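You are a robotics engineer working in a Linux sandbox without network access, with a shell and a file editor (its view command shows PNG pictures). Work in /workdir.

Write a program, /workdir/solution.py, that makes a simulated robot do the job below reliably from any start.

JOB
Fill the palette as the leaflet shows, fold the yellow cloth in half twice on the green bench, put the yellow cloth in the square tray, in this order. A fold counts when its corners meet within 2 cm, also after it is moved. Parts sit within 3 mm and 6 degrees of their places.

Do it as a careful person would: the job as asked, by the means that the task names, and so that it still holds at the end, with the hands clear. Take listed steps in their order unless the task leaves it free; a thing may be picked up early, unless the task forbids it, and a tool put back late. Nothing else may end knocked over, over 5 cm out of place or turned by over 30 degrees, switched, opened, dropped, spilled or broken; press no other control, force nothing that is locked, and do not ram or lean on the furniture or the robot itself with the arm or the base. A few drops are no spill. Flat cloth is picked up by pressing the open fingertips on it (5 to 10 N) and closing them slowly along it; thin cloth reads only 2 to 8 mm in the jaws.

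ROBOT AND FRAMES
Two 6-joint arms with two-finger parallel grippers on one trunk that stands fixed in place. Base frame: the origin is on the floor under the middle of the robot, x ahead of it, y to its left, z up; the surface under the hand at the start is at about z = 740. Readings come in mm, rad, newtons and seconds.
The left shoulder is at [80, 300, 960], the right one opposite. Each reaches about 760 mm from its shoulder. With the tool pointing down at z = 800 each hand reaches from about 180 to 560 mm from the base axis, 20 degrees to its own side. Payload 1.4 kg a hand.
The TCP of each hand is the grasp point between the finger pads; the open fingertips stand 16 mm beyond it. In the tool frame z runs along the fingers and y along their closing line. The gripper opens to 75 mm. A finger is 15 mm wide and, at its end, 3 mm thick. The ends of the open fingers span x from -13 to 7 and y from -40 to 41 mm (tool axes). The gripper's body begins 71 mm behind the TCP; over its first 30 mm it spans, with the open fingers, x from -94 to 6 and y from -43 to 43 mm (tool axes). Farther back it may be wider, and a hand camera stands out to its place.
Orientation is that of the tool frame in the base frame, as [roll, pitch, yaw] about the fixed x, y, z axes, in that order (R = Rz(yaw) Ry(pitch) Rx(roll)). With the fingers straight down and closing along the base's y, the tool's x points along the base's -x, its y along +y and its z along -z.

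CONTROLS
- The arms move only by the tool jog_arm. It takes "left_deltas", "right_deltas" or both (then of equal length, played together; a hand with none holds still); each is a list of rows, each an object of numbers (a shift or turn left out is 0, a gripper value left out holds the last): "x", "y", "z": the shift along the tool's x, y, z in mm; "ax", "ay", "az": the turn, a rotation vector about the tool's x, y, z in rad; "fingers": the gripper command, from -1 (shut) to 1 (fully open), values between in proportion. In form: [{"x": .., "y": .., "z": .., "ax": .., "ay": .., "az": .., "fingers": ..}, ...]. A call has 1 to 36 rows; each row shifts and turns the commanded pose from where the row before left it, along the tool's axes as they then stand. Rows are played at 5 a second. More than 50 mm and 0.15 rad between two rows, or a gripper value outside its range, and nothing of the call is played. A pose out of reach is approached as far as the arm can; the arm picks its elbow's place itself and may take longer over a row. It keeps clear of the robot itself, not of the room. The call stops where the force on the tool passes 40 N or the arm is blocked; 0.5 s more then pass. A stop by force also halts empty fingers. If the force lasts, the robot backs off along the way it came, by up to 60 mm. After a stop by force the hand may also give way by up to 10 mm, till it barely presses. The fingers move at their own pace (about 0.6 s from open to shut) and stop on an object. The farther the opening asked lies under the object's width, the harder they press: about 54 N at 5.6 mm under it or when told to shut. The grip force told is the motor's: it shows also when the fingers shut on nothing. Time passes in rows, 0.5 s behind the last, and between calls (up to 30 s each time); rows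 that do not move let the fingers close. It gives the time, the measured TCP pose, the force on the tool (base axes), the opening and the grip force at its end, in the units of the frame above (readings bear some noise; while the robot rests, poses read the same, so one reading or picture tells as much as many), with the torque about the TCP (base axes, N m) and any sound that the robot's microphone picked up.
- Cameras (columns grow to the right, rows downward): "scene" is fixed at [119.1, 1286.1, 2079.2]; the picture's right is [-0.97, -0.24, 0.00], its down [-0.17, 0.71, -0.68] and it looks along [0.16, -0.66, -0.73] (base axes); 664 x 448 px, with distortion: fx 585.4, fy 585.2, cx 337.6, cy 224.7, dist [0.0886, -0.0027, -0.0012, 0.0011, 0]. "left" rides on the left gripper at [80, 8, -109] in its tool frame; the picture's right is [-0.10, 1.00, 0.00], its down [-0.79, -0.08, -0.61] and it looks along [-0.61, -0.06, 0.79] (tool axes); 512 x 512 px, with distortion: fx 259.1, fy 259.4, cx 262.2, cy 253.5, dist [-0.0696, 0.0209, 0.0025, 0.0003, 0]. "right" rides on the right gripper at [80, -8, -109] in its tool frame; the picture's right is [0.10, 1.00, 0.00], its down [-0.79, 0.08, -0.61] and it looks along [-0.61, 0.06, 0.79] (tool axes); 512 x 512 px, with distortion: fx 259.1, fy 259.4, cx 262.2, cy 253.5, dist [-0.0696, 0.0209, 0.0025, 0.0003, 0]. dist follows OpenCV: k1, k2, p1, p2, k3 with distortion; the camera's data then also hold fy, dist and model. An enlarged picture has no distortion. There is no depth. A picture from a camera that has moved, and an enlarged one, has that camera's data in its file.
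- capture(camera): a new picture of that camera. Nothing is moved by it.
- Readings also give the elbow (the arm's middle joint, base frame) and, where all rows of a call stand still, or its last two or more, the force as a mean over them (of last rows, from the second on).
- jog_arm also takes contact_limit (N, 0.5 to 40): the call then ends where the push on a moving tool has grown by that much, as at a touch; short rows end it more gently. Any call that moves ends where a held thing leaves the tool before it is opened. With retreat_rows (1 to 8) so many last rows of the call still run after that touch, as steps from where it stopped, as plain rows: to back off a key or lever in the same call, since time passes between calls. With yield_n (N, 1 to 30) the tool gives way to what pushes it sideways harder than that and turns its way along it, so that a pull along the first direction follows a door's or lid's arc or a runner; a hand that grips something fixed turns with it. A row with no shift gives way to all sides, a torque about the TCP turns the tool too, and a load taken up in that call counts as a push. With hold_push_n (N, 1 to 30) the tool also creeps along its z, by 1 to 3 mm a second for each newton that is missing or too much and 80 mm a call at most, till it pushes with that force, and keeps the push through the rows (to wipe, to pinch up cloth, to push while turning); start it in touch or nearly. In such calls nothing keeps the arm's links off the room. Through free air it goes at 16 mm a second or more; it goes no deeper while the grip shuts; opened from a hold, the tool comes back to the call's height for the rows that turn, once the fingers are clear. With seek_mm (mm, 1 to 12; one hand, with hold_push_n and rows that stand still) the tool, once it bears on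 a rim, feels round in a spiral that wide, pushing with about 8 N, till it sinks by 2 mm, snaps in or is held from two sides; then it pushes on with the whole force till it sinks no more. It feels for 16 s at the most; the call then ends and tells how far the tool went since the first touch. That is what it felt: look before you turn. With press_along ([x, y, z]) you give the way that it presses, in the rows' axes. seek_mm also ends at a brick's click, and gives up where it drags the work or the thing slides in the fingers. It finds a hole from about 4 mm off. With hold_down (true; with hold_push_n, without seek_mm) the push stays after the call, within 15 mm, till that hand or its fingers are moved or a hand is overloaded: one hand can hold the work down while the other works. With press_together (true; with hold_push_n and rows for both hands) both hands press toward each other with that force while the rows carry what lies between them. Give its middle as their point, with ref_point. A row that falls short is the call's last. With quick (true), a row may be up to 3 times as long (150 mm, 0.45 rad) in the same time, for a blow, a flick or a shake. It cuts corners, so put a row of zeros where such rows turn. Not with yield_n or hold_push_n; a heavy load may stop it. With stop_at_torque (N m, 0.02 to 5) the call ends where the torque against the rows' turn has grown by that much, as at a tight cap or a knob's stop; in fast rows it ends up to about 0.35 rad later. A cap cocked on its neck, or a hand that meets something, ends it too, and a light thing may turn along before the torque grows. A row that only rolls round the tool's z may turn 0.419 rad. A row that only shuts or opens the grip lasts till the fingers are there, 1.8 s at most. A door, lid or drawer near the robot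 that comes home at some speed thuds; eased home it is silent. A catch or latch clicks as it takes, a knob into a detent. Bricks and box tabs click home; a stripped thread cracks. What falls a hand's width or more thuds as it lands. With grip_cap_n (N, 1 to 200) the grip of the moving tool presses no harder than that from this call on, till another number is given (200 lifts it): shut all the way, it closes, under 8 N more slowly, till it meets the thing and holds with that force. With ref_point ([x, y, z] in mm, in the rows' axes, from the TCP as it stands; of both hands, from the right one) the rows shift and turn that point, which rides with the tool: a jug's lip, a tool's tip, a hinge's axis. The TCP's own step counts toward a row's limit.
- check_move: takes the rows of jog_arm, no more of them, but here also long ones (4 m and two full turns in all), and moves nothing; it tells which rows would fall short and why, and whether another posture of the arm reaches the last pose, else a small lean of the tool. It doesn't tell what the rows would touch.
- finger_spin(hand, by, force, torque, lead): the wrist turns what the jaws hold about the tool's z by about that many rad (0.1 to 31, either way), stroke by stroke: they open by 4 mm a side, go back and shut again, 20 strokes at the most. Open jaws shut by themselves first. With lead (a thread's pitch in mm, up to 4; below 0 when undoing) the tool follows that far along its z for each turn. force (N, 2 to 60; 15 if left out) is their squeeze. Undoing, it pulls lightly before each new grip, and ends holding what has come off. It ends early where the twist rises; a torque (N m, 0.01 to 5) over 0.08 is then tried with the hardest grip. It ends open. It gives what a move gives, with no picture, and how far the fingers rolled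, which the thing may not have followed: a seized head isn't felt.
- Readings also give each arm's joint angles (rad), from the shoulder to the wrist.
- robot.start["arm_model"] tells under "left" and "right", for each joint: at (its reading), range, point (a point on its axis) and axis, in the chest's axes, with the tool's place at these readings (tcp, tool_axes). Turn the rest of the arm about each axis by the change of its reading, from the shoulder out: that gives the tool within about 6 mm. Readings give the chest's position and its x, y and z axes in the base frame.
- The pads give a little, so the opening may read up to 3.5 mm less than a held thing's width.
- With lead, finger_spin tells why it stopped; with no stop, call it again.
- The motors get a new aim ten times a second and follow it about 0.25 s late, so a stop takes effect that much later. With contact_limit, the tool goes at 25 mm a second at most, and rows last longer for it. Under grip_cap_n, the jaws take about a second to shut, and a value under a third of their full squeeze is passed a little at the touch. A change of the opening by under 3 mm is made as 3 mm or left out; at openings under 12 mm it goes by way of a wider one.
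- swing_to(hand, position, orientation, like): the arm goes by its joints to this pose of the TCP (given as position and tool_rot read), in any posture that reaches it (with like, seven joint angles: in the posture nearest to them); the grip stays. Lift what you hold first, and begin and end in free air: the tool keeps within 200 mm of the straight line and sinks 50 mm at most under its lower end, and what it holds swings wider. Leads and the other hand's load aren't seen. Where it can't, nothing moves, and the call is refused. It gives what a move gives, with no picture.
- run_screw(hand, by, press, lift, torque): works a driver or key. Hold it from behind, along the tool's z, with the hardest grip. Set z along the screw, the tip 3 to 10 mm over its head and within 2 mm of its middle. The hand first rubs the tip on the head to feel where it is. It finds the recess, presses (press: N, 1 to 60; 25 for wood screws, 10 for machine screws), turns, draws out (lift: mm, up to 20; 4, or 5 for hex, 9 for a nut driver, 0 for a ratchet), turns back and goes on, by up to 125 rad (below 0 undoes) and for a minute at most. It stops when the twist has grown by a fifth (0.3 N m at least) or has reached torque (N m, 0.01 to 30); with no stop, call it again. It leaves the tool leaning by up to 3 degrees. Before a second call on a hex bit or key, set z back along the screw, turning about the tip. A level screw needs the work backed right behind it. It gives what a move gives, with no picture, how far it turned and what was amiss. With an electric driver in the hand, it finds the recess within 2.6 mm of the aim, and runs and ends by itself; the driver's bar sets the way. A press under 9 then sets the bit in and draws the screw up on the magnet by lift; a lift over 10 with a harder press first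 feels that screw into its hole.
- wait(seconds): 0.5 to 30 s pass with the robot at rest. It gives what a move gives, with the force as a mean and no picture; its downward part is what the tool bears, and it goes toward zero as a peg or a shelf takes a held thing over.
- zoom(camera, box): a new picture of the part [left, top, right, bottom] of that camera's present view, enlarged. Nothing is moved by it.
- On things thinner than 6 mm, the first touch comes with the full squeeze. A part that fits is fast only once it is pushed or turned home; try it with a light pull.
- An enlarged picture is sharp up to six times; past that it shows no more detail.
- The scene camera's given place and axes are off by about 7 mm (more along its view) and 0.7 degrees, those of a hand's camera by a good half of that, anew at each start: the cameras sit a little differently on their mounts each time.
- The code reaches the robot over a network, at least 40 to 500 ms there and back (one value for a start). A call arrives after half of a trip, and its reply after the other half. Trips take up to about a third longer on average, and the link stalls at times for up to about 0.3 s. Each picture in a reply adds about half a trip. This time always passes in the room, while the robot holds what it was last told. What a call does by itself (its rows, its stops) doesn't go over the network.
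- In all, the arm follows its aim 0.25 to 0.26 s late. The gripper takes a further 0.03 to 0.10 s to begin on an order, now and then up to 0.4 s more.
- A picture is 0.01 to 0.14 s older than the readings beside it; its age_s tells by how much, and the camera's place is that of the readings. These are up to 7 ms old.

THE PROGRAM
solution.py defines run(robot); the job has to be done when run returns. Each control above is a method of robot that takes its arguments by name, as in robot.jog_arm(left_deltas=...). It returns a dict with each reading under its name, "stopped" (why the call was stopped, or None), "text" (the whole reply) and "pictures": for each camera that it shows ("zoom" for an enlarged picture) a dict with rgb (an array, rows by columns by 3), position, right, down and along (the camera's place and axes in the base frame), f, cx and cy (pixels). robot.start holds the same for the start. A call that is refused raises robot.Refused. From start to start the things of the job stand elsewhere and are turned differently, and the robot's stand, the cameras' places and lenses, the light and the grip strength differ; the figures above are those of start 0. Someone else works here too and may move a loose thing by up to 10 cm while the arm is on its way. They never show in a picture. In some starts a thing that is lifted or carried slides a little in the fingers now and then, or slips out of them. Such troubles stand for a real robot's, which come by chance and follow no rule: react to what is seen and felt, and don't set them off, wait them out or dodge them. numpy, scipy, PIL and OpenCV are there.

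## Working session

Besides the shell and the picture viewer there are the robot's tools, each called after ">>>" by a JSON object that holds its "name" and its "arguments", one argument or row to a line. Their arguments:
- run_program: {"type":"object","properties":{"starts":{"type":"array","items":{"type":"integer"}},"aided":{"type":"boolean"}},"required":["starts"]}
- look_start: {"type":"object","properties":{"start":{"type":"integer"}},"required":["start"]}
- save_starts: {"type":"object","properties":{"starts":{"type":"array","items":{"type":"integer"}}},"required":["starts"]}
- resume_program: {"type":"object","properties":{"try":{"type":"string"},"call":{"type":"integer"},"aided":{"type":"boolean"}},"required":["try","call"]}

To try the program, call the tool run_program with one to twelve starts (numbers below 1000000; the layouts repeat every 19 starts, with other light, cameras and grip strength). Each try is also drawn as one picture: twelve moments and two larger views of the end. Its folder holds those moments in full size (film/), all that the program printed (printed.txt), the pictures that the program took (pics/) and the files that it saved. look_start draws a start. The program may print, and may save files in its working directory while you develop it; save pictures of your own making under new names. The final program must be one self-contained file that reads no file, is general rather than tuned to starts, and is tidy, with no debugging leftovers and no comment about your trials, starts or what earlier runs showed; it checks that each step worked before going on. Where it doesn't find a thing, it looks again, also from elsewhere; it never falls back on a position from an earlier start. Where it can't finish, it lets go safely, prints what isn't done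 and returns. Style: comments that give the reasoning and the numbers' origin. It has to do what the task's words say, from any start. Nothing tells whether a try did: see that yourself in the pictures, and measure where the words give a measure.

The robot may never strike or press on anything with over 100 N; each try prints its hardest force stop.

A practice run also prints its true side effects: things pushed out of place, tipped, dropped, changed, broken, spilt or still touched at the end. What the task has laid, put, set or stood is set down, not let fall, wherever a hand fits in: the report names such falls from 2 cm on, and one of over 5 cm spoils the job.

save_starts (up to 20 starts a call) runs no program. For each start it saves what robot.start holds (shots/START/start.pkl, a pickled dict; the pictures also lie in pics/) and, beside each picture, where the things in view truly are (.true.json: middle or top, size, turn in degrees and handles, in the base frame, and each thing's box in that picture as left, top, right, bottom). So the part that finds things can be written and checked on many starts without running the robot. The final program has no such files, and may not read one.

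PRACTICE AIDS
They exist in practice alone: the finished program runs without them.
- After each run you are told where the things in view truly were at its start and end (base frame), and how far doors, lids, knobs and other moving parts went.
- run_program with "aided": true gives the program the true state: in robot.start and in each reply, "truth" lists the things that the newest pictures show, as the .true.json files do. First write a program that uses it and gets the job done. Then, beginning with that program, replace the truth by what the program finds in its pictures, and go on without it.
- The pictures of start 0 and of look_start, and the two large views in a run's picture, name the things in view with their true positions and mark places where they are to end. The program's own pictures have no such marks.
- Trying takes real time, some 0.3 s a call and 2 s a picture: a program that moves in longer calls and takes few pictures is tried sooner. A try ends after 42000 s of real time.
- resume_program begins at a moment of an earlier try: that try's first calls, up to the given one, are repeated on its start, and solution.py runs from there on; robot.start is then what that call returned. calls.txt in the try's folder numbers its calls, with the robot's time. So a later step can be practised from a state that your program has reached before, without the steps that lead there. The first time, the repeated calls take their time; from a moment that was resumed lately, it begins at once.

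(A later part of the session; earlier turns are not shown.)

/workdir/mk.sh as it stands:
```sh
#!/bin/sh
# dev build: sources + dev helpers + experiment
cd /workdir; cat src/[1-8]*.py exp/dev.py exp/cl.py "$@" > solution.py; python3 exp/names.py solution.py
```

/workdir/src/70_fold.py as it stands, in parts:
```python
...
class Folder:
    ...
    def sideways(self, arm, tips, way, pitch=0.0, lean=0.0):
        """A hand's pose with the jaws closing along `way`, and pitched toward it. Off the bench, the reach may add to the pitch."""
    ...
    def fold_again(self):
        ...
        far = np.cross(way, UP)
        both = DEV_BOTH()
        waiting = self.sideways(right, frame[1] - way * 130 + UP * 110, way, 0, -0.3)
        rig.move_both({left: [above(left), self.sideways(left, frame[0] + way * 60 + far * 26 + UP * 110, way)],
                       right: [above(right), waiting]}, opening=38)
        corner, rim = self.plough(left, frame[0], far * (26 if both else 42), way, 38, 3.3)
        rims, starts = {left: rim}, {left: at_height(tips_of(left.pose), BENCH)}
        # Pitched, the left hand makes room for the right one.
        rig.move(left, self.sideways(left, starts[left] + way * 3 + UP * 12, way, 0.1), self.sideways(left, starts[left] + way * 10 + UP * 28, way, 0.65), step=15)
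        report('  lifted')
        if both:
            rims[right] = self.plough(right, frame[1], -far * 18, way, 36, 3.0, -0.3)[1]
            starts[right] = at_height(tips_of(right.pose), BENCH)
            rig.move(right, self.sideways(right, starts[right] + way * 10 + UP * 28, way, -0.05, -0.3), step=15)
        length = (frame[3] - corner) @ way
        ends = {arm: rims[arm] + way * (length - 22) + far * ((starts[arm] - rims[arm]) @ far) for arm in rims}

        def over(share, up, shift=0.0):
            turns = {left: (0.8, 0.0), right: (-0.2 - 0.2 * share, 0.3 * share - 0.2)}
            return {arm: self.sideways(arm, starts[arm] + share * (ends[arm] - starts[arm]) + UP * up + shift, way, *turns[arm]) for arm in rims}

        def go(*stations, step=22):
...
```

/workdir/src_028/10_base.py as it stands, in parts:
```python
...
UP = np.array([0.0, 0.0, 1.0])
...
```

```bash
cd /workdir && python3 - <<'EOF'
p='src/70_fold.py'; s=open(p).read()
s=s.replace("self.sideways(left, starts[left] + way * 10 + UP * 28, way, 0.65)","self.sideways(left, starts[left] + way * 14 + UP * 30, way, 0.85)")
s=s.replace("{left: (0.8, 0.0), right: (-0.2 - 0.2 * share, 0.3 * share - 0.2)}","{left: (0.85, 0.0), right: (-0.3 - 0.1 * share, 0.3 * share - 0.2)}")
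s=s.replace("way * 10 + UP * 28, way, -0.05, -0.3)","way * 10 + UP * 28, way, -0.1, -0.3)")
open(p,'w').write(s)
EOF
./mk.sh exp/e17.py; SHOW=18 python3 exp/t5.py 028:17:15:0 028:17:-34:0.1 028:17:50:-0.1 028:17:50:0.1 028:17:-34:-0.1 2>&1 | cut -c1-200 | sed 's/array//g' | uniq | grep -v "room\|home" | head -50
```

```text
names ok
17 [439.  15. 740.] [ 355. -252.  745.] [ 371. -324.  745.] 193 -399 [862. 862. 862. 862. 862. 862.]
      29 17 [(([ 310., -113.,  770.]), ([-96., -44., -68.])), (([ 424., -128.,  744.]), ([ 52.,  32., -92.]))]
      30 17 [(([ 310., -113.,  770.]), ([-88., -44., -68.])), (([ 424., -128.,  738.]), ([ 60.,  32., -92.]))]
   fold2 ok 52 {'gap': (17, 29), 'wrist': (217, 30), 'x': (210, 24)}
   tray ok 33 {'wrist': (306, 52), 'x': (263, 62), 'gap': (99, 47)}
17 [439.  15. 740.] [ 355. -252.  745.] [ 371. -324.  745.] 193 -399 [862. 862. 862. 862. 862. 862.]
      29 17 [(([ 323., -166.,  770.]), ([-96., -44., -68.])), (([ 438., -170.,  742.]), ([ 52.,  32., -92.]))]
      30 17 [(([ 323., -166.,  770.]), ([-88., -44., -68.])), (([ 438., -170.,  738.]), ([ 60.,  32., -92.]))]
   fold2 ok 55 {'gap': (17, 29), 'wrist': (217, 30), 'x': (172, 23)}
   tray ok 33 {'wrist': (305, 52), 'x': (267, 61), 'gap': (99, 47)}
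17 [439.  15. 740.] [ 355. -252.  745.] [ 371. -324.  745.] 193 -399 [862. 862. 862. 862. 862. 862.]
      29 18 [(([298., -72., 770.]), ([-96., -44., -68.])), (([409., -98., 744.]), ([ 52.,  32., -92.]))]
      30 17 [(([298., -72., 770.]), ([-88., -44., -68.])), (([409., -98., 738.]), ([ 60.,  32., -92.]))]
   fold2 ok 52 {'gap': (17, 30), 'wrist': (215, 30), 'x': (194, 23)}
   tray ok 34 {'wrist': (311, 52), 'x': (255, 62), 'gap': (99, 47)}
17 [439.  15. 740.] [ 355. -252.  745.] [ 371. -324.  745.] 193 -399 [862. 862. 862. 862. 862. 862.]
      29 17 [(([323., -82., 770.]), ([-88., -44., -68.])), (([438., -86., 744.]), ([ 48.,  32., -92.]))]
      30 17 [(([323., -82., 770.]), ([-60., -44., -68.])), (([438., -86., 738.]), ([ 76.,  32., -92.]))]
   fold2 ok 52 {'gap': (17, 29), 'wrist': (205, 30), 'x': (184, 44)}
   tray ok 34 {'wrist': (311, 52), 'x': (267, 62), 'gap': (99, 47)}
17 [439.  15. 740.] [ 355. -252.  745.] [ 371. -324.  745.] 193 -399 [862. 862. 862. 862. 862. 862.]
      29 18 [(([ 297., -156.,  770.]), ([-96., -44., -68.])), (([ 409., -182.,  746.]), ([ 52.,  32., -92.]))]
      29 17 [(([ 297., -156.,  770.]), ([-96., -44., -68.])), (([ 409., -182.,  742.]), ([ 52.,  32., -92.]))]
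      30 17 [(([ 297., -156.,  770.]), ([-88., -44., -68.])), (([ 409., -182.,  738.]), ([ 60.,  32., -92.]))]
   fold2 ok 53 {'gap': (17, 29), 'wrist': (216, 29), 'x': (170, 23)}
   tray ok 33 {'wrist': (305, 52), 'x': (255, 62), 'gap': (99, 47)}
```

>>> {"name": "run_program", "arguments": {
  "starts": [0,2,3,7,9,10,13,14,16,17,21,28],
  "aided": true
}}

```text
start 0: the program ran to its end; ended at 209 s after 152 calls; force stops 0; side effects: quay tray was pushed out of place; picture: runs/029_start0/film.png
truly, at the start (base frame, mm): china palette middle [254.0, 324.0, 748.0], turned -87.0 degrees; yellow paint pan middle [501.0, 333.0, 749.0], turned 176.0 degrees; orange paint pan middle [309.0, 170.0, 749.0], turned 100.0 degrees; red paint pan middle [450.0, 298.0, 758.0], turned 0.0 degrees; purple paint pan middle [443.0, 368.0, 758.0], turned 105.0 degrees; blue paint pan middle [463.0, 200.0, 755.0], turned -171.0 degrees; green paint pan middle [395.0, 299.0, 758.0], turned 86.0 degrees; brown paint pan middle [467.0, 443.0, 758.0], turned 19.0 degrees; black paint pan middle [366.0, 158.0, 749.0], turned -22.0 degrees; yellow cloth middle [393.0, 13.0, 759.0], its own corners [[321.0, 6.0, 741.0], [405.0, -57.0, 741.0], [456.0, -59.0, 741.0], [457.0, 156.0, 741.0]], 27% lying open; green bench top [550.0, 250.0, 740.0], turned -90.0 degrees; square tray top [305.0, -291.0, 745.0], turned -82.0 degrees; pan board middle [415.0, 330.0, 744.0], turned -90.0 degrees; square tray middle [305.0, -291.0, 755.0], turned -82.0 degrees
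truly, at the end (base frame, mm): china palette middle [254.0, 324.0, 748.0], turned -87.0 degrees; yellow paint pan middle [501.0, 333.0, 749.0], turned 176.0 degrees; orange paint pan middle [309.0, 170.0, 749.0], turned 100.0 degrees; red paint pan middle [450.0, 298.0, 758.0], turned 0.0 degrees; purple paint pan middle [443.0, 368.0, 758.0], turned 105.0 degrees; blue paint pan middle [463.0, 200.0, 755.0], turned -171.0 degrees; green paint pan middle [395.0, 299.0, 758.0], turned 86.0 degrees; brown paint pan middle [467.0, 443.0, 758.0], turned 19.0 degrees; black paint pan middle [366.0, 158.0, 749.0], turned -22.0 degrees; yellow cloth middle [363.0, -120.0, 745.0], its own corners [[302.0, 24.0, 760.0], [297.0, -270.0, 745.0], [291.0, -277.0, 741.0], [337.0, 25.0, 741.0]], 46% lying open; green bench top [550.0, 250.0, 740.0], turned -90.0 degrees; square tray top [374.0, -387.0, 745.0], turned -90.0 degrees; square tray middle [374.0, -387.0, 755.0], turned -90.0 degrees
rounds 1 fold1 [10. 40.] True call 151 1310
EXC Disturbed('a point is out of reach') [('main', 2291), ('fold_again', 2088), ('plough', 2058), ('sideways', 2049)]
real 1319 209.3

start 2: the program ran to its end; ended at 254 s after 172 calls; force stops 0; side effects: quay tray was pushed out of place; quay cloth is still touched; picture: runs/029_start2/film.png
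truly, at the start (base frame, mm): china palette middle [308.0, 375.0, 748.0], turned -95.0 degrees; yellow paint pan middle [577.0, 383.0, 749.0], turned 132.0 degrees; orange paint pan middle [397.0, 215.0, 749.0], turned -163.0 degrees; red paint pan middle [500.0, 348.0, 758.0], turned 0.0 degrees; purple paint pan middle [479.0, 419.0, 758.0], turned -91.0 degrees; blue paint pan middle [472.0, 226.0, 749.0], turned -121.0 degrees; green paint pan middle [441.0, 356.0, 758.0], turned 65.0 degrees; brown paint pan middle [548.0, 498.0, 754.0], turned 169.0 degrees; black paint pan middle [314.0, 205.0, 749.0], turned 27.0 degrees; yellow cloth middle [431.0, 45.0, 760.0], its own corners [[369.0, 46.0, 741.0], [443.0, -25.0, 741.0], [477.0, -25.0, 741.0], [461.0, 190.0, 741.0]], 28% lying open; green bench top [600.0, 300.0, 740.0], turned -90.0 degrees; square tray top [325.0, -214.0, 745.0], turned -85.0 degrees; square tray middle [325.0, -214.0, 755.0], turned -85.0 degrees; pan board middle [465.0, 380.0, 744.0], turned -90.0 degrees
truly, at the end (base frame, mm): china palette middle [308.0, 375.0, 748.0], turned -95.0 degrees; yellow paint pan middle [577.0, 383.0, 749.0], turned 132.0 degrees; red paint pan middle [500.0, 348.0, 758.0], turned 0.0 degrees; purple paint pan middle [479.0, 419.0, 758.0], turned -91.0 degrees; blue paint pan middle [472.0, 226.0, 749.0], turned -121.0 degrees; green paint pan middle [441.0, 356.0, 758.0], turned 65.0 degrees; brown paint pan middle [548.0, 498.0, 754.0], turned 169.0 degrees; yellow cloth middle [335.0, -26.0, 745.0], its own corners [[286.0, 123.0, 747.0], [282.0, -137.0, 753.0], [249.0, -170.0, 741.0], [277.0, 131.0, 753.0]], 46% lying open; green bench top [600.0, 300.0, 740.0], turned -90.0 degrees;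 square tray top [367.0, -325.0, 745.0], turned -90.0 degrees; square tray middle [367.0, -325.0, 755.0], turned -90.0 degrees
rounds 1 fold1 [16. 21.] True call 138 1068
EXC Disturbed("the cloth isn't where it was") [('main', 2291), ('fold_again', 2094), ('plough', 2065)]
real 1815 253.7

start 3: the program ran to its end; ended at 384 s after 249 calls; force stops 0; side effects: quay tray was pushed out of place; picture: runs/029_start3/film.png
truly, at the start (base frame, mm): china palette middle [309.0, 355.0, 748.0], turned -91.0 degrees; yellow paint pan middle [500.0, 411.0, 758.0], turned -90.0 degrees; orange paint pan middle [378.0, 204.0, 749.0], turned 113.0 degrees; red paint pan middle [500.0, 348.0, 758.0], turned 0.0 degrees; purple paint pan middle [437.0, 459.0, 758.0], turned -100.0 degrees; blue paint pan middle [539.0, 290.0, 757.0], turned 59.0 degrees; green paint pan middle [430.0, 411.0, 758.0], turned 0.0 degrees; brown paint pan middle [524.0, 524.0, 753.0], turned -38.0 degrees; black paint pan middle [412.0, 355.0, 758.0], turned -69.0 degrees; yellow cloth middle [451.0, 120.0, 758.0], its own corners [[390.0, 145.0, 741.0], [445.0, 54.0, 741.0], [492.0, 32.0, 741.0], [565.0, 212.0, 741.0]], 25% lying open; green bench top [600.0, 300.0, 740.0], turned -90.0 degrees; square tray top [329.0, -214.0, 745.0], turned -93.0 degrees; pan board middle [465.0, 380.0, 744.0], turned -90.0 degrees; square tray middle [329.0, -214.0, 755.0], turned -93.0 degrees
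truly, at the end (base frame, mm): china palette middle [309.0, 355.0, 748.0], turned -91.0 degrees; yellow paint pan middle [500.0, 411.0, 758.0], turned -90.0 degrees; orange paint pan middle [378.0, 204.0, 749.0], turned 113.0 degrees; red paint pan middle [500.0, 348.0, 758.0], turned 0.0 degrees; purple paint pan middle [437.0, 459.0, 758.0], turned -100.0 degrees; blue paint pan middle [539.0, 290.0, 757.0], turned 59.0 degrees; green paint pan middle [430.0, 411.0, 758.0], turned 0.0 degrees; brown paint pan middle [524.0, 524.0, 753.0], turned -38.0 degrees; black paint pan middle [412.0, 355.0, 758.0], turned -69.0 degrees; yellow cloth middle [448.0, 13.0, 741.0], its own corners [[287.0, 163.0, 742.0], [297.0, -149.0, 742.0], [613.0, -137.0, 747.0], [596.0, 167.0, 741.0]], 99% lying open; green bench top [600.0, 300.0, 740.0], turned -90.0 degrees; pan board middle [465.0, 380.0, 744.0], turned -90.0 degrees; palette leaflet middle [746.0, 364.0, 873.0], turned -96.0 degrees; square tray middle [368.0, -324.0, 755.0], turned -90.0 degrees
not flat
real 2893 384.0

start 7: the program ran to its end; ended at 371 s after 214 calls; force stops 0; side effects: quay tray was pushed out of place; picture: runs/029_start7/film.png
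truly, at the start (base frame, mm): china palette middle [255.0, 320.0, 748.0], turned -90.0 degrees; yellow paint pan middle [425.0, 325.0, 758.0], turned -51.0 degrees; orange paint pan middle [317.0, 171.0, 749.0], turned -30.0 degrees; red paint pan middle [441.0, 168.0, 749.0], turned -30.0 degrees; purple paint pan middle [347.0, 429.0, 758.0], turned 177.0 degrees; blue paint pan middle [531.0, 336.0, 749.0], turned 86.0 degrees; green paint pan middle [367.0, 355.0, 758.0], turned 16.0 degrees; brown paint pan middle [484.0, 436.0, 758.0], turned -150.0 degrees; black paint pan middle [384.0, 149.0, 749.0], turned -83.0 degrees; yellow cloth middle [395.0, 17.0, 760.0], its own corners [[338.0, 48.0, 741.0], [375.0, -58.0, 741.0], [427.0, -63.0, 742.0], [515.0, 122.0, 741.0]], 28% lying open; green bench top [550.0, 250.0, 740.0], turned -90.0 degrees; square tray top [301.0, -227.0, 745.0], turned -81.0 degrees; square tray middle [301.0, -227.0, 755.0], turned -81.0 degrees; pan board middle [413.0, 334.0, 744.0], turned -91.0 degrees
truly, at the end (base frame, mm): china palette middle [255.0, 320.0, 748.0], turned -90.0 degrees; yellow paint pan middle [425.0, 325.0, 758.0], turned -51.0 degrees; orange paint pan middle [317.0, 171.0, 749.0], turned -30.0 degrees; red paint pan middle [441.0, 168.0, 749.0], turned -30.0 degrees; purple paint pan middle [347.0, 429.0, 758.0], turned 177.0 degrees; blue paint pan middle [531.0, 336.0, 749.0], turned 86.0 degrees; green paint pan middle [367.0, 355.0, 758.0], turned 16.0 degrees; brown paint pan middle [484.0, 436.0, 758.0], turned -150.0 degrees; black paint pan middle [384.0, 149.0, 749.0], turned -83.0 degrees; yellow cloth middle [372.0, -60.0, 742.0], its own corners [[321.0, 89.0, 760.0], [301.0, -211.0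, 744.0], [288.0, -210.0, 746.0], [312.0, 96.0, 755.0]], 51% lying open; green bench top [550.0, 250.0, 740.0], turned -90.0 degrees; square tray top [367.0, -386.0, 745.0], turned -91.0 degrees; square tray middle [367.0, -386.0, 755.0], turned -91.0 degrees
rounds 3 fold1 [12. 13.] True call 213 2524
EXC Disturbed('a point is out of reach') [('main', 2291), ('fold_again', 2088), ('plough', 2058), ('sideways', 2049)]
real 2540 370.5

start 9: the program ran to its end; ended at 300 s after 220 calls; force stops 0; side effects: none; picture: runs/029_start9/film.png
truly, at the start (base frame, mm): china palette middle [354.0, 339.0, 748.0], turned -90.0 degrees; yellow paint pan middle [645.0, 393.0, 749.0], turned -19.0 degrees; orange paint pan middle [433.0, 200.0, 749.0], turned -57.0 degrees; red paint pan middle [541.0, 381.0, 758.0], turned -19.0 degrees; purple paint pan middle [480.0, 474.0, 758.0], turned -90.0 degrees; blue paint pan middle [550.0, 285.0, 758.0], turned -90.0 degrees; green paint pan middle [502.0, 204.0, 749.0], turned -137.0 degrees; brown paint pan middle [569.0, 480.0, 758.0], turned -53.0 degrees; black paint pan middle [480.0, 348.0, 758.0], turned -90.0 degrees; yellow cloth middle [432.0, 95.0, 759.0], its own corners [[364.0, 108.0, 741.0], [425.0, 18.0, 741.0], [474.0, 13.0, 741.0], [548.0, 186.0, 743.0]], 24% lying open; green bench top [650.0, 300.0, 740.0], turned -90.0 degrees; square tray top [395.0, -236.0, 745.0], turned -99.0 degrees; pan board middle [515.0, 380.0, 744.0], turned -90.0 degrees; square tray middle [395.0, -236.0, 755.0], turned -99.0 degrees
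truly, at the end (base frame, mm): china palette middle [354.0, 339.0, 748.0], turned -90.0 degrees; yellow paint pan middle [645.0, 393.0, 749.0], turned -19.0 degrees; orange paint pan middle [379.0, 396.0, 765.0], turned -91.0 degrees; red paint pan middle [541.0, 381.0, 758.0], turned -19.0 degrees; purple paint pan middle [480.0, 474.0, 758.0], turned -90.0 degrees; blue paint pan middle [550.0, 285.0, 758.0], turned -90.0 degrees; green paint pan middle [502.0, 204.0, 749.0], turned -137.0 degrees; brown paint pan middle [569.0, 480.0, 758.0], turned -53.0 degrees; black paint pan middle [480.0, 348.0, 758.0], turned -90.0 degrees; yellow cloth middle [385.0, -238.0, 749.0], its own corners [[321.0, -171.0, 750.0], [338.0, -131.0, 761.0], [326.0, -156.0, 749.0], [322.0, -171.0, 748.0]], 28% lying open; green bench top [650.0, 300.0, 740.0], turned -90.0 degrees; square tray top [386.0, -242.0, 745.0], turned -98.0 degrees; square tray middle [386.0, -242.0, 755.0], turned -98.0 degrees; pan board middle [515.0, 380.0, 744.0], turned -90.0 degrees
rounds 1 fold1 [ 4. 14.] True call 145 1033
fold2 True [ 4.  9. 40. 44. 48. 52.] True call 192 1905
tray [ 2. 16. 16. 30. 46. 46.] call 212
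home [ 2. 16. 16. 30. 45. 45.] [8. 2.]
real 2273 299.7

start 10: the program ran to its end; ended at 377 s after 264 calls; force stops 0; side effects: quay tray was pushed out of place; picture: runs/029_start10/film.png
truly, at the start (base frame, mm): china palette middle [360.0, 318.0, 748.0], turned -90.0 degrees; yellow paint pan middle [613.0, 333.0, 753.0], turned -176.0 degrees; orange paint pan middle [447.0, 168.0, 749.0], turned -30.0 degrees; red paint pan middle [640.0, 296.0, 749.0], turned 178.0 degrees; purple paint pan middle [573.0, 380.0, 758.0], turned 86.0 degrees; blue paint pan middle [591.0, 165.0, 749.0], turned -60.0 degrees; green paint pan middle [516.0, 146.0, 749.0], turned 19.0 degrees; brown paint pan middle [479.0, 460.0, 755.0], turned 32.0 degrees; black paint pan middle [474.0, 332.0, 758.0], turned -102.0 degrees; yellow cloth middle [508.0, -8.0, 766.0], its own corners [[425.0, -3.0, 741.0], [488.0, -82.0, 741.0], [539.0, -84.0, 741.0], [587.0, 113.0, 741.0]], 24% lying open; green bench top [650.0, 250.0, 740.0], turned -90.0 degrees; square tray top [422.0, -273.0, 745.0], turned -86.0 degrees; square tray middle [422.0, -273.0, 755.0], turned -86.0 degrees
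truly, at the end (base frame, mm): china palette middle [360.0, 318.0, 748.0], turned -90.0 degrees; yellow paint pan middle [613.0, 333.0, 753.0], turned -176.0 degrees; orange paint pan middle [384.0, 375.0, 765.0], turned -91.0 degrees; red paint pan middle [640.0, 296.0, 749.0], turned 178.0 degrees; purple paint pan middle [573.0, 380.0, 758.0], turned 86.0 degrees; blue paint pan middle [392.0, 330.0, 761.0], turned -91.0 degrees; green paint pan middle [390.0, 289.0, 765.0], turned 91.0 degrees; brown paint pan middle [479.0, 460.0, 755.0], turned 32.0 degrees; black paint pan middle [474.0, 332.0, 758.0], turned -102.0 degrees; yellow cloth middle [377.0, 76.0, 747.0], its own corners [[301.0, 118.0, 748.0], [316.0, 181.0, 755.0], [343.0, 43.0, 762.0], [296.0, 121.0, 750.0]], 30% lying open; green bench top [650.0, 250.0, 740.0], turned -90.0 degrees; square tray top [385.0, -322.0, 745.0], turned -91.0 degrees; pan board middle [515.0, 330.0, 744.0], turned -90.0 degrees; square tray middle [385.0, -322.0, 755.0], turned -91.0 degrees
rounds 2 fold1 [ 9. 18.] True call 196 1728
fold2 True [  6.  63.  65.  87.  92. 141.] False call 264 2954
real 2954 376.8

start 13: the program ran to its end; ended at 394 s after 274 calls; force stops 0; side effects: quay tray was pushed out of place; quay cloth is still touched; picture: runs/029_start13/film.png
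truly, at the start (base frame, mm): china palette middle [255.0, 420.0, 748.0], turned -90.0 degrees; yellow paint pan middle [546.0, 397.0, 749.0], turned -39.0 degrees; orange paint pan middle [370.0, 258.0, 749.0], turned -64.0 degrees; red paint pan middle [481.0, 353.0, 758.0], turned 84.0 degrees; purple paint pan middle [380.0, 524.0, 758.0], turned -90.0 degrees; blue paint pan middle [437.0, 274.0, 749.0], turned 174.0 degrees; green paint pan middle [389.0, 447.0, 758.0], turned 32.0 degrees; brown paint pan middle [450.0, 524.0, 758.0], turned -90.0 degrees; black paint pan middle [306.0, 261.0, 749.0], turned 117.0 degrees; yellow cloth middle [414.0, 134.0, 762.0], its own corners [[350.0, 165.0, 741.0], [386.0, 59.0, 741.0], [440.0, 40.0, 741.0], [502.0, 245.0, 741.0]], 27% lying open; green bench top [550.0, 350.0, 740.0], turned -90.0 degrees; square tray top [283.0, -150.0, 745.0], turned -87.0 degrees; square tray middle [283.0, -150.0, 755.0], turned -87.0 degrees; pan board middle [415.0, 430.0, 744.0], turned -90.0 degrees
truly, at the end (base frame, mm): china palette middle [255.0, 420.0, 748.0], turned -90.0 degrees; yellow paint pan middle [546.0, 397.0, 749.0], turned -39.0 degrees; orange paint pan middle [370.0, 258.0, 749.0], turned -64.0 degrees; red paint pan middle [481.0, 353.0, 758.0], turned 84.0 degrees; purple paint pan middle [380.0, 524.0, 758.0], turned -90.0 degrees; blue paint pan middle [437.0, 274.0, 749.0], turned 174.0 degrees; green paint pan middle [389.0, 447.0, 758.0], turned 32.0 degrees; brown paint pan middle [450.0, 524.0, 758.0], turned -90.0 degrees; black paint pan middle [306.0, 261.0, 749.0], turned 117.0 degrees; yellow cloth middle [352.0, -169.0, 778.0], its own corners [[280.0, -142.0, 741.0], [262.0, -98.0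, 744.0], [262.0, -114.0, 751.0], [276.0, -145.0, 741.0]], 21% lying open; green bench top [550.0, 350.0, 740.0], turned -90.0 degrees; square tray top [363.0, -285.0, 745.0], turned -90.0 degrees; square tray middle [363.0, -285.0, 755.0], turned -90.0 degrees; pan board middle [415.0, 430.0, 744.0], turned -90.0 degrees
rounds 2 fold1 [ 9. 17.] True call 185 1402
fold2 True [ 5. 19. 44. 46. 50. 51.] False call 250 2879
EXC KeyboardInterrupt('watchdog time') [('main', 2296), ('put_in_tray', 2139), ('move', 313), ('move_both', 308), ('play', 298), ('send', 262), ('g', 2159)]
real 3438 393.8

start 14: the program ran to its end; ended at 269 s after 183 calls; force stops 0; side effects: quay tray was pushed out of place; quay cloth is still touched; picture: runs/029_start14/film.png
truly, at the start (base frame, mm): china palette middle [305.0, 358.0, 748.0], turned -90.0 degrees; yellow paint pan middle [477.0, 335.0, 758.0], turned -20.0 degrees; orange paint pan middle [409.0, 321.0, 758.0], turned -132.0 degrees; red paint pan middle [595.0, 449.0, 749.0], turned -150.0 degrees; purple paint pan middle [403.0, 521.0, 758.0], turned -8.0 degrees; blue paint pan middle [503.0, 401.0, 758.0], turned 39.0 degrees; green paint pan middle [436.0, 452.0, 758.0], turned -143.0 degrees; brown paint pan middle [500.0, 524.0, 758.0], turned -90.0 degrees; black paint pan middle [434.0, 251.0, 749.0], turned -42.0 degrees; yellow cloth middle [472.0, 133.0, 760.0], its own corners [[409.0, 143.0, 741.0], [489.0, 73.0, 741.0], [540.0, 74.0, 741.0], [497.0, 280.0, 742.0]], 28% lying open; green bench top [600.0, 350.0, 740.0], turned -90.0 degrees; square tray top [352.0, -205.0, 745.0], turned -82.0 degrees; pan board middle [465.0, 430.0, 744.0], turned -90.0 degrees; square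 tray middle [352.0, -205.0, 755.0], turned -82.0 degrees
truly, at the end (base frame, mm): china palette middle [305.0, 358.0, 748.0], turned -90.0 degrees; yellow paint pan middle [477.0, 335.0, 758.0], turned -20.0 degrees; orange paint pan middle [409.0, 321.0, 758.0], turned -132.0 degrees; red paint pan middle [595.0, 449.0, 749.0], turned -150.0 degrees; purple paint pan middle [403.0, 521.0, 758.0], turned -8.0 degrees; blue paint pan middle [503.0, 401.0, 758.0], turned 39.0 degrees; green paint pan middle [436.0, 452.0, 758.0], turned -143.0 degrees; brown paint pan middle [500.0, 524.0, 758.0], turned -90.0 degrees; black paint pan middle [434.0, 251.0, 749.0], turned -42.0 degrees; yellow cloth middle [349.0, 11.0, 744.0], its own corners [[279.0, 155.0, 756.0], [285.0, -81.0, 778.0], [279.0, -98.0, 766.0], [281.0, 164.0, 750.0]], 47% lying open; green bench top [600.0, 350.0, 740.0], turned -90.0 degrees; square tray top [369.0, -285.0, 745.0], turned -91.0 degrees; square tray middle [369.0, -285.0, 755.0], turned -91.0 degrees
rounds 1 fold1 [12. 15.] True call 146 1189
EXC Disturbed("the cloth isn't where it was") [('main', 2291), ('fold_again', 2094), ('plough', 2065)]
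real 2054 268.3

start 16: the program ran to its end; ended at 468 s after 270 calls; force stops 0; side effects: quay tray was pushed out of place; quay cloth is still touched; picture: runs/029_start16/film.png
truly, at the start (base frame, mm): china palette middle [355.0, 309.0, 748.0], turned -91.0 degrees; yellow paint pan middle [643.0, 360.0, 749.0], turned 142.0 degrees; orange paint pan middle [454.0, 265.0, 758.0], turned -107.0 degrees; red paint pan middle [525.0, 361.0, 758.0], turned -42.0 degrees; purple paint pan middle [473.0, 458.0, 758.0], turned -123.0 degrees; blue paint pan middle [543.0, 240.0, 758.0], turned -95.0 degrees; green paint pan middle [520.0, 179.0, 749.0], turned 113.0 degrees; brown paint pan middle [563.0, 464.0, 755.0], turned 175.0 degrees; black paint pan middle [448.0, 165.0, 749.0], turned 49.0 degrees; yellow cloth middle [425.0, -11.0, 760.0], its own corners [[358.0, 8.0, 741.0], [421.0, -82.0, 741.0], [465.0, -92.0, 741.0], [516.0, 102.0, 744.0]], 23% lying open; green bench top [650.0, 250.0, 740.0], turned -90.0 degrees; square tray top [412.0, -235.0, 745.0], turned -93.0 degrees; pan board middle [516.0, 337.0, 744.0], turned -95.0 degrees; square tray middle [412.0, -235.0, 755.0], turned -93.0 degrees
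truly, at the end (base frame, mm): china palette middle [355.0, 309.0, 748.0], turned -91.0 degrees; yellow paint pan middle [643.0, 360.0, 749.0], turned 142.0 degrees; orange paint pan middle [454.0, 265.0, 758.0], turned -107.0 degrees; red paint pan middle [525.0, 361.0, 758.0], turned -42.0 degrees; purple paint pan middle [473.0, 458.0, 758.0], turned -123.0 degrees; blue paint pan middle [543.0, 240.0, 758.0], turned -95.0 degrees; green paint pan middle [380.0, 369.0, 765.0], turned 91.0 degrees; brown paint pan middle [563.0, 464.0, 755.0], turned 175.0 degrees; black paint pan middle [380.0, 327.0, 765.0], turned 88.0 degrees; yellow cloth middle [357.0, 67.0, 750.0], its own corners [[311.0, 118.0, 747.0], [356.0, 183.0, 787.0], [254.0, -23.0, 745.0], [294.0, 124.0, 742.0]], 28% lying open; green bench top [650.0, 250.0, 740.0], turned -90.0 degrees; square tray top [382.0, -323.0, 745.0], turned -90.0 degrees; square tray middle [382.0, -323.0, 755.0], turned -90.0 degrees; pan board middle [516.0, 337.0, 744.0], turned -95.0 degrees
rounds 3 fold1 [10. 16.] True call 238 2840
EXC KeyboardInterrupt('watchdog time') [('main', 2291), ('fold_again', 2122), ('fingers', 330), ('send', 262), ('g', 2159)]
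real 3401 467.7

start 17: the program ran to its end; ended at 329 s after 234 calls; force stops 0; side effects: quay tray was pushed out of place; picture: runs/029_start17/film.png
truly, at the start (base frame, mm): china palette middle [309.0, 359.0, 748.0], turned -91.0 degrees; yellow paint pan middle [580.0, 375.0, 749.0], turned -27.0 degrees; orange paint pan middle [412.0, 269.0, 758.0], turned -54.0 degrees; red paint pan middle [497.0, 315.0, 758.0], turned 63.0 degrees; purple paint pan middle [452.0, 475.0, 758.0], turned -3.0 degrees; blue paint pan middle [514.0, 245.0, 754.0], turned -35.0 degrees; green paint pan middle [430.0, 411.0, 758.0], turned 0.0 degrees; brown paint pan middle [518.0, 493.0, 758.0], turned 167.0 degrees; black paint pan middle [412.0, 319.0, 758.0], turned -81.0 degrees; yellow cloth middle [447.0, 95.0, 759.0], its own corners [[380.0, 107.0, 741.0], [446.0, 21.0, 741.0], [498.0, 16.0, 741.0], [501.0, 206.0, 755.0]], 24% lying open; green bench top [600.0, 300.0, 740.0], turned -90.0 degrees; square tray top [351.0, -249.0, 745.0], turned -79.0 degrees; pan board middle [465.0, 380.0, 744.0], turned -90.0 degrees; square tray middle [351.0, -249.0, 755.0], turned -79.0 degrees; palette leaflet middle [754.0, 392.0, 873.0], turned -83.0 degrees
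truly, at the end (base frame, mm): china palette middle [309.0, 359.0, 748.0], turned -91.0 degrees; yellow paint pan middle [580.0, 375.0, 749.0], turned -27.0 degrees; orange paint pan middle [412.0, 269.0, 758.0], turned -54.0 degrees; red paint pan middle [497.0, 315.0, 758.0], turned 63.0 degrees; purple paint pan middle [452.0, 475.0, 758.0], turned -3.0 degrees; blue paint pan middle [514.0, 245.0, 754.0], turned -35.0 degrees; green paint pan middle [430.0, 411.0, 758.0], turned 0.0 degrees; brown paint pan middle [518.0, 493.0, 758.0], turned 167.0 degrees; black paint pan middle [412.0, 319.0, 758.0], turned -81.0 degrees; yellow cloth middle [463.0, 17.0, 744.0], its own corners [[298.0, -126.0, 741.0], [591.0, -120.0, 741.0], [582.0, 162.0, 745.0], [326.0, 183.0, 746.0]], 89% lying open; green bench top [600.0, 300.0, 740.0], turned -90.0 degrees; square tray top [367.0, -324.0, 745.0], turned -90.0 degrees; pan board middle [465.0, 380.0, 744.0], turned -90.0 degrees; square tray middle [367.0, -324.0, 755.0], turned -90.0 degrees; palette leaflet middle [754.0, 392.0, 873.0], turned -83.0 degrees
not flat
real 2637 328.8

start 21: the program ran to its end; ended at 247 s after 188 calls; force stops 1, the hardest at 53 N; side effects: quay tray was pushed out of place; picture: runs/029_start21/film.png
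truly, at the start (base frame, mm): china palette middle [308.0, 375.0, 748.0], turned -95.0 degrees; yellow paint pan middle [577.0, 383.0, 749.0], turned 132.0 degrees; orange paint pan middle [397.0, 215.0, 749.0], turned -163.0 degrees; red paint pan middle [500.0, 348.0, 758.0], turned 0.0 degrees; purple paint pan middle [479.0, 419.0, 758.0], turned -91.0 degrees; blue paint pan middle [472.0, 226.0, 749.0], turned -121.0 degrees; green paint pan middle [441.0, 356.0, 758.0], turned 65.0 degrees; brown paint pan middle [548.0, 498.0, 754.0], turned 169.0 degrees; black paint pan middle [314.0, 205.0, 749.0], turned 27.0 degrees; yellow cloth middle [431.0, 45.0, 760.0], its own corners [[369.0, 46.0, 741.0], [443.0, -25.0, 741.0], [477.0, -25.0, 741.0], [461.0, 190.0, 741.0]], 28% lying open; green bench top [600.0, 300.0, 740.0], turned -90.0 degrees; square tray top [325.0, -214.0, 745.0], turned -85.0 degrees; pan board middle [465.0, 380.0, 744.0], turned -90.0 degrees; square tray middle [325.0, -214.0, 755.0], turned -85.0 degrees
truly, at the end (base frame, mm): china palette middle [308.0, 375.0, 748.0], turned -95.0 degrees; yellow paint pan middle [577.0, 383.0, 749.0], turned 132.0 degrees; orange paint pan middle [397.0, 215.0, 749.0], turned -163.0 degrees; red paint pan middle [500.0, 348.0, 758.0], turned 0.0 degrees; purple paint pan middle [479.0, 419.0, 758.0], turned -91.0 degrees; blue paint pan middle [472.0, 226.0, 749.0], turned -121.0 degrees; green paint pan middle [441.0, 356.0, 758.0], turned 65.0 degrees; brown paint pan middle [548.0, 498.0, 754.0], turned 169.0 degrees; black paint pan middle [314.0, 205.0, 749.0], turned 27.0 degrees; yellow cloth middle [337.0, 58.0, 750.0], its own corners [[271.0, 121.0, 751.0], [306.0, 180.0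, 765.0], [277.0, 90.0, 763.0], [267.0, 127.0, 751.0]], 29% lying open; green bench top [600.0, 300.0, 740.0], turned -90.0 degrees; square tray top [367.0, -328.0, 745.0], turned -90.0 degrees; pan board middle [465.0, 380.0, 744.0], turned -90.0 degrees; square tray middle [367.0, -328.0, 755.0], turned -90.0 degrees; palette leaflet middle [785.0, 270.0, 873.0], turned -69.0 degrees
rounds 1 fold1 [11. 11.] True call 144 1053
fold2 False [ 7. 34. 40. 67. 70. 95.] False call 188 1520
real 1520 246.8

start 28: the program ran to its end; ended at 307 s after 189 calls; force stops 0; side effects: quay tray was pushed out of place; picture: runs/029_start28/film.png
truly, at the start (base frame, mm): china palette middle [354.0, 339.0, 748.0], turned -90.0 degrees; yellow paint pan middle [645.0, 393.0, 749.0], turned -19.0 degrees; orange paint pan middle [433.0, 200.0, 749.0], turned -57.0 degrees; red paint pan middle [541.0, 381.0, 758.0], turned -19.0 degrees; purple paint pan middle [480.0, 474.0, 758.0], turned -90.0 degrees; blue paint pan middle [550.0, 285.0, 758.0], turned -90.0 degrees; green paint pan middle [502.0, 204.0, 749.0], turned -137.0 degrees; brown paint pan middle [569.0, 480.0, 758.0], turned -53.0 degrees; black paint pan middle [480.0, 348.0, 758.0], turned -90.0 degrees; yellow cloth middle [432.0, 95.0, 759.0], its own corners [[364.0, 108.0, 741.0], [425.0, 18.0, 741.0], [474.0, 13.0, 741.0], [548.0, 186.0, 743.0]], 24% lying open; green bench top [650.0, 300.0, 740.0], turned -90.0 degrees; square tray top [395.0, -236.0, 745.0], turned -99.0 degrees; pan board middle [515.0, 380.0, 744.0], turned -90.0 degrees; square tray middle [395.0, -236.0, 755.0], turned -99.0 degrees
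truly, at the end (base frame, mm): china palette middle [354.0, 339.0, 748.0], turned -90.0 degrees; yellow paint pan middle [645.0, 393.0, 749.0], turned -19.0 degrees; orange paint pan middle [386.0, 398.0, 765.0], turned -91.0 degrees; red paint pan middle [541.0, 381.0, 758.0], turned -19.0 degrees; purple paint pan middle [480.0, 474.0, 758.0], turned -90.0 degrees; blue paint pan middle [550.0, 285.0, 758.0], turned -90.0 degrees; green paint pan middle [502.0, 204.0, 749.0], turned -137.0 degrees; brown paint pan middle [569.0, 480.0, 758.0], turned -53.0 degrees; black paint pan middle [480.0, 348.0, 758.0], turned -90.0 degrees; yellow cloth middle [350.0, 39.0, 747.0], its own corners [[293.0, 112.0, 756.0], [317.0, 165.0, 754.0], [231.0, 0.0, 748.0], [286.0, 109.0, 750.0]], 34% lying open; green bench top [650.0, 300.0, 740.0], turned -90.0 degrees; square tray top [371.0, -317.0, 745.0], turned -90.0 degrees; pan board middle [515.0, 380.0, 744.0], turned -90.0 degrees; square tray middle [371.0, -317.0, 755.0], turned -90.0 degrees
rounds 1 fold1 [11. 15.] True call 147 1309
fold2 False [ 10.  58.  64. 122. 128. 186.] False call 189 2255
real 2255 305.7
```

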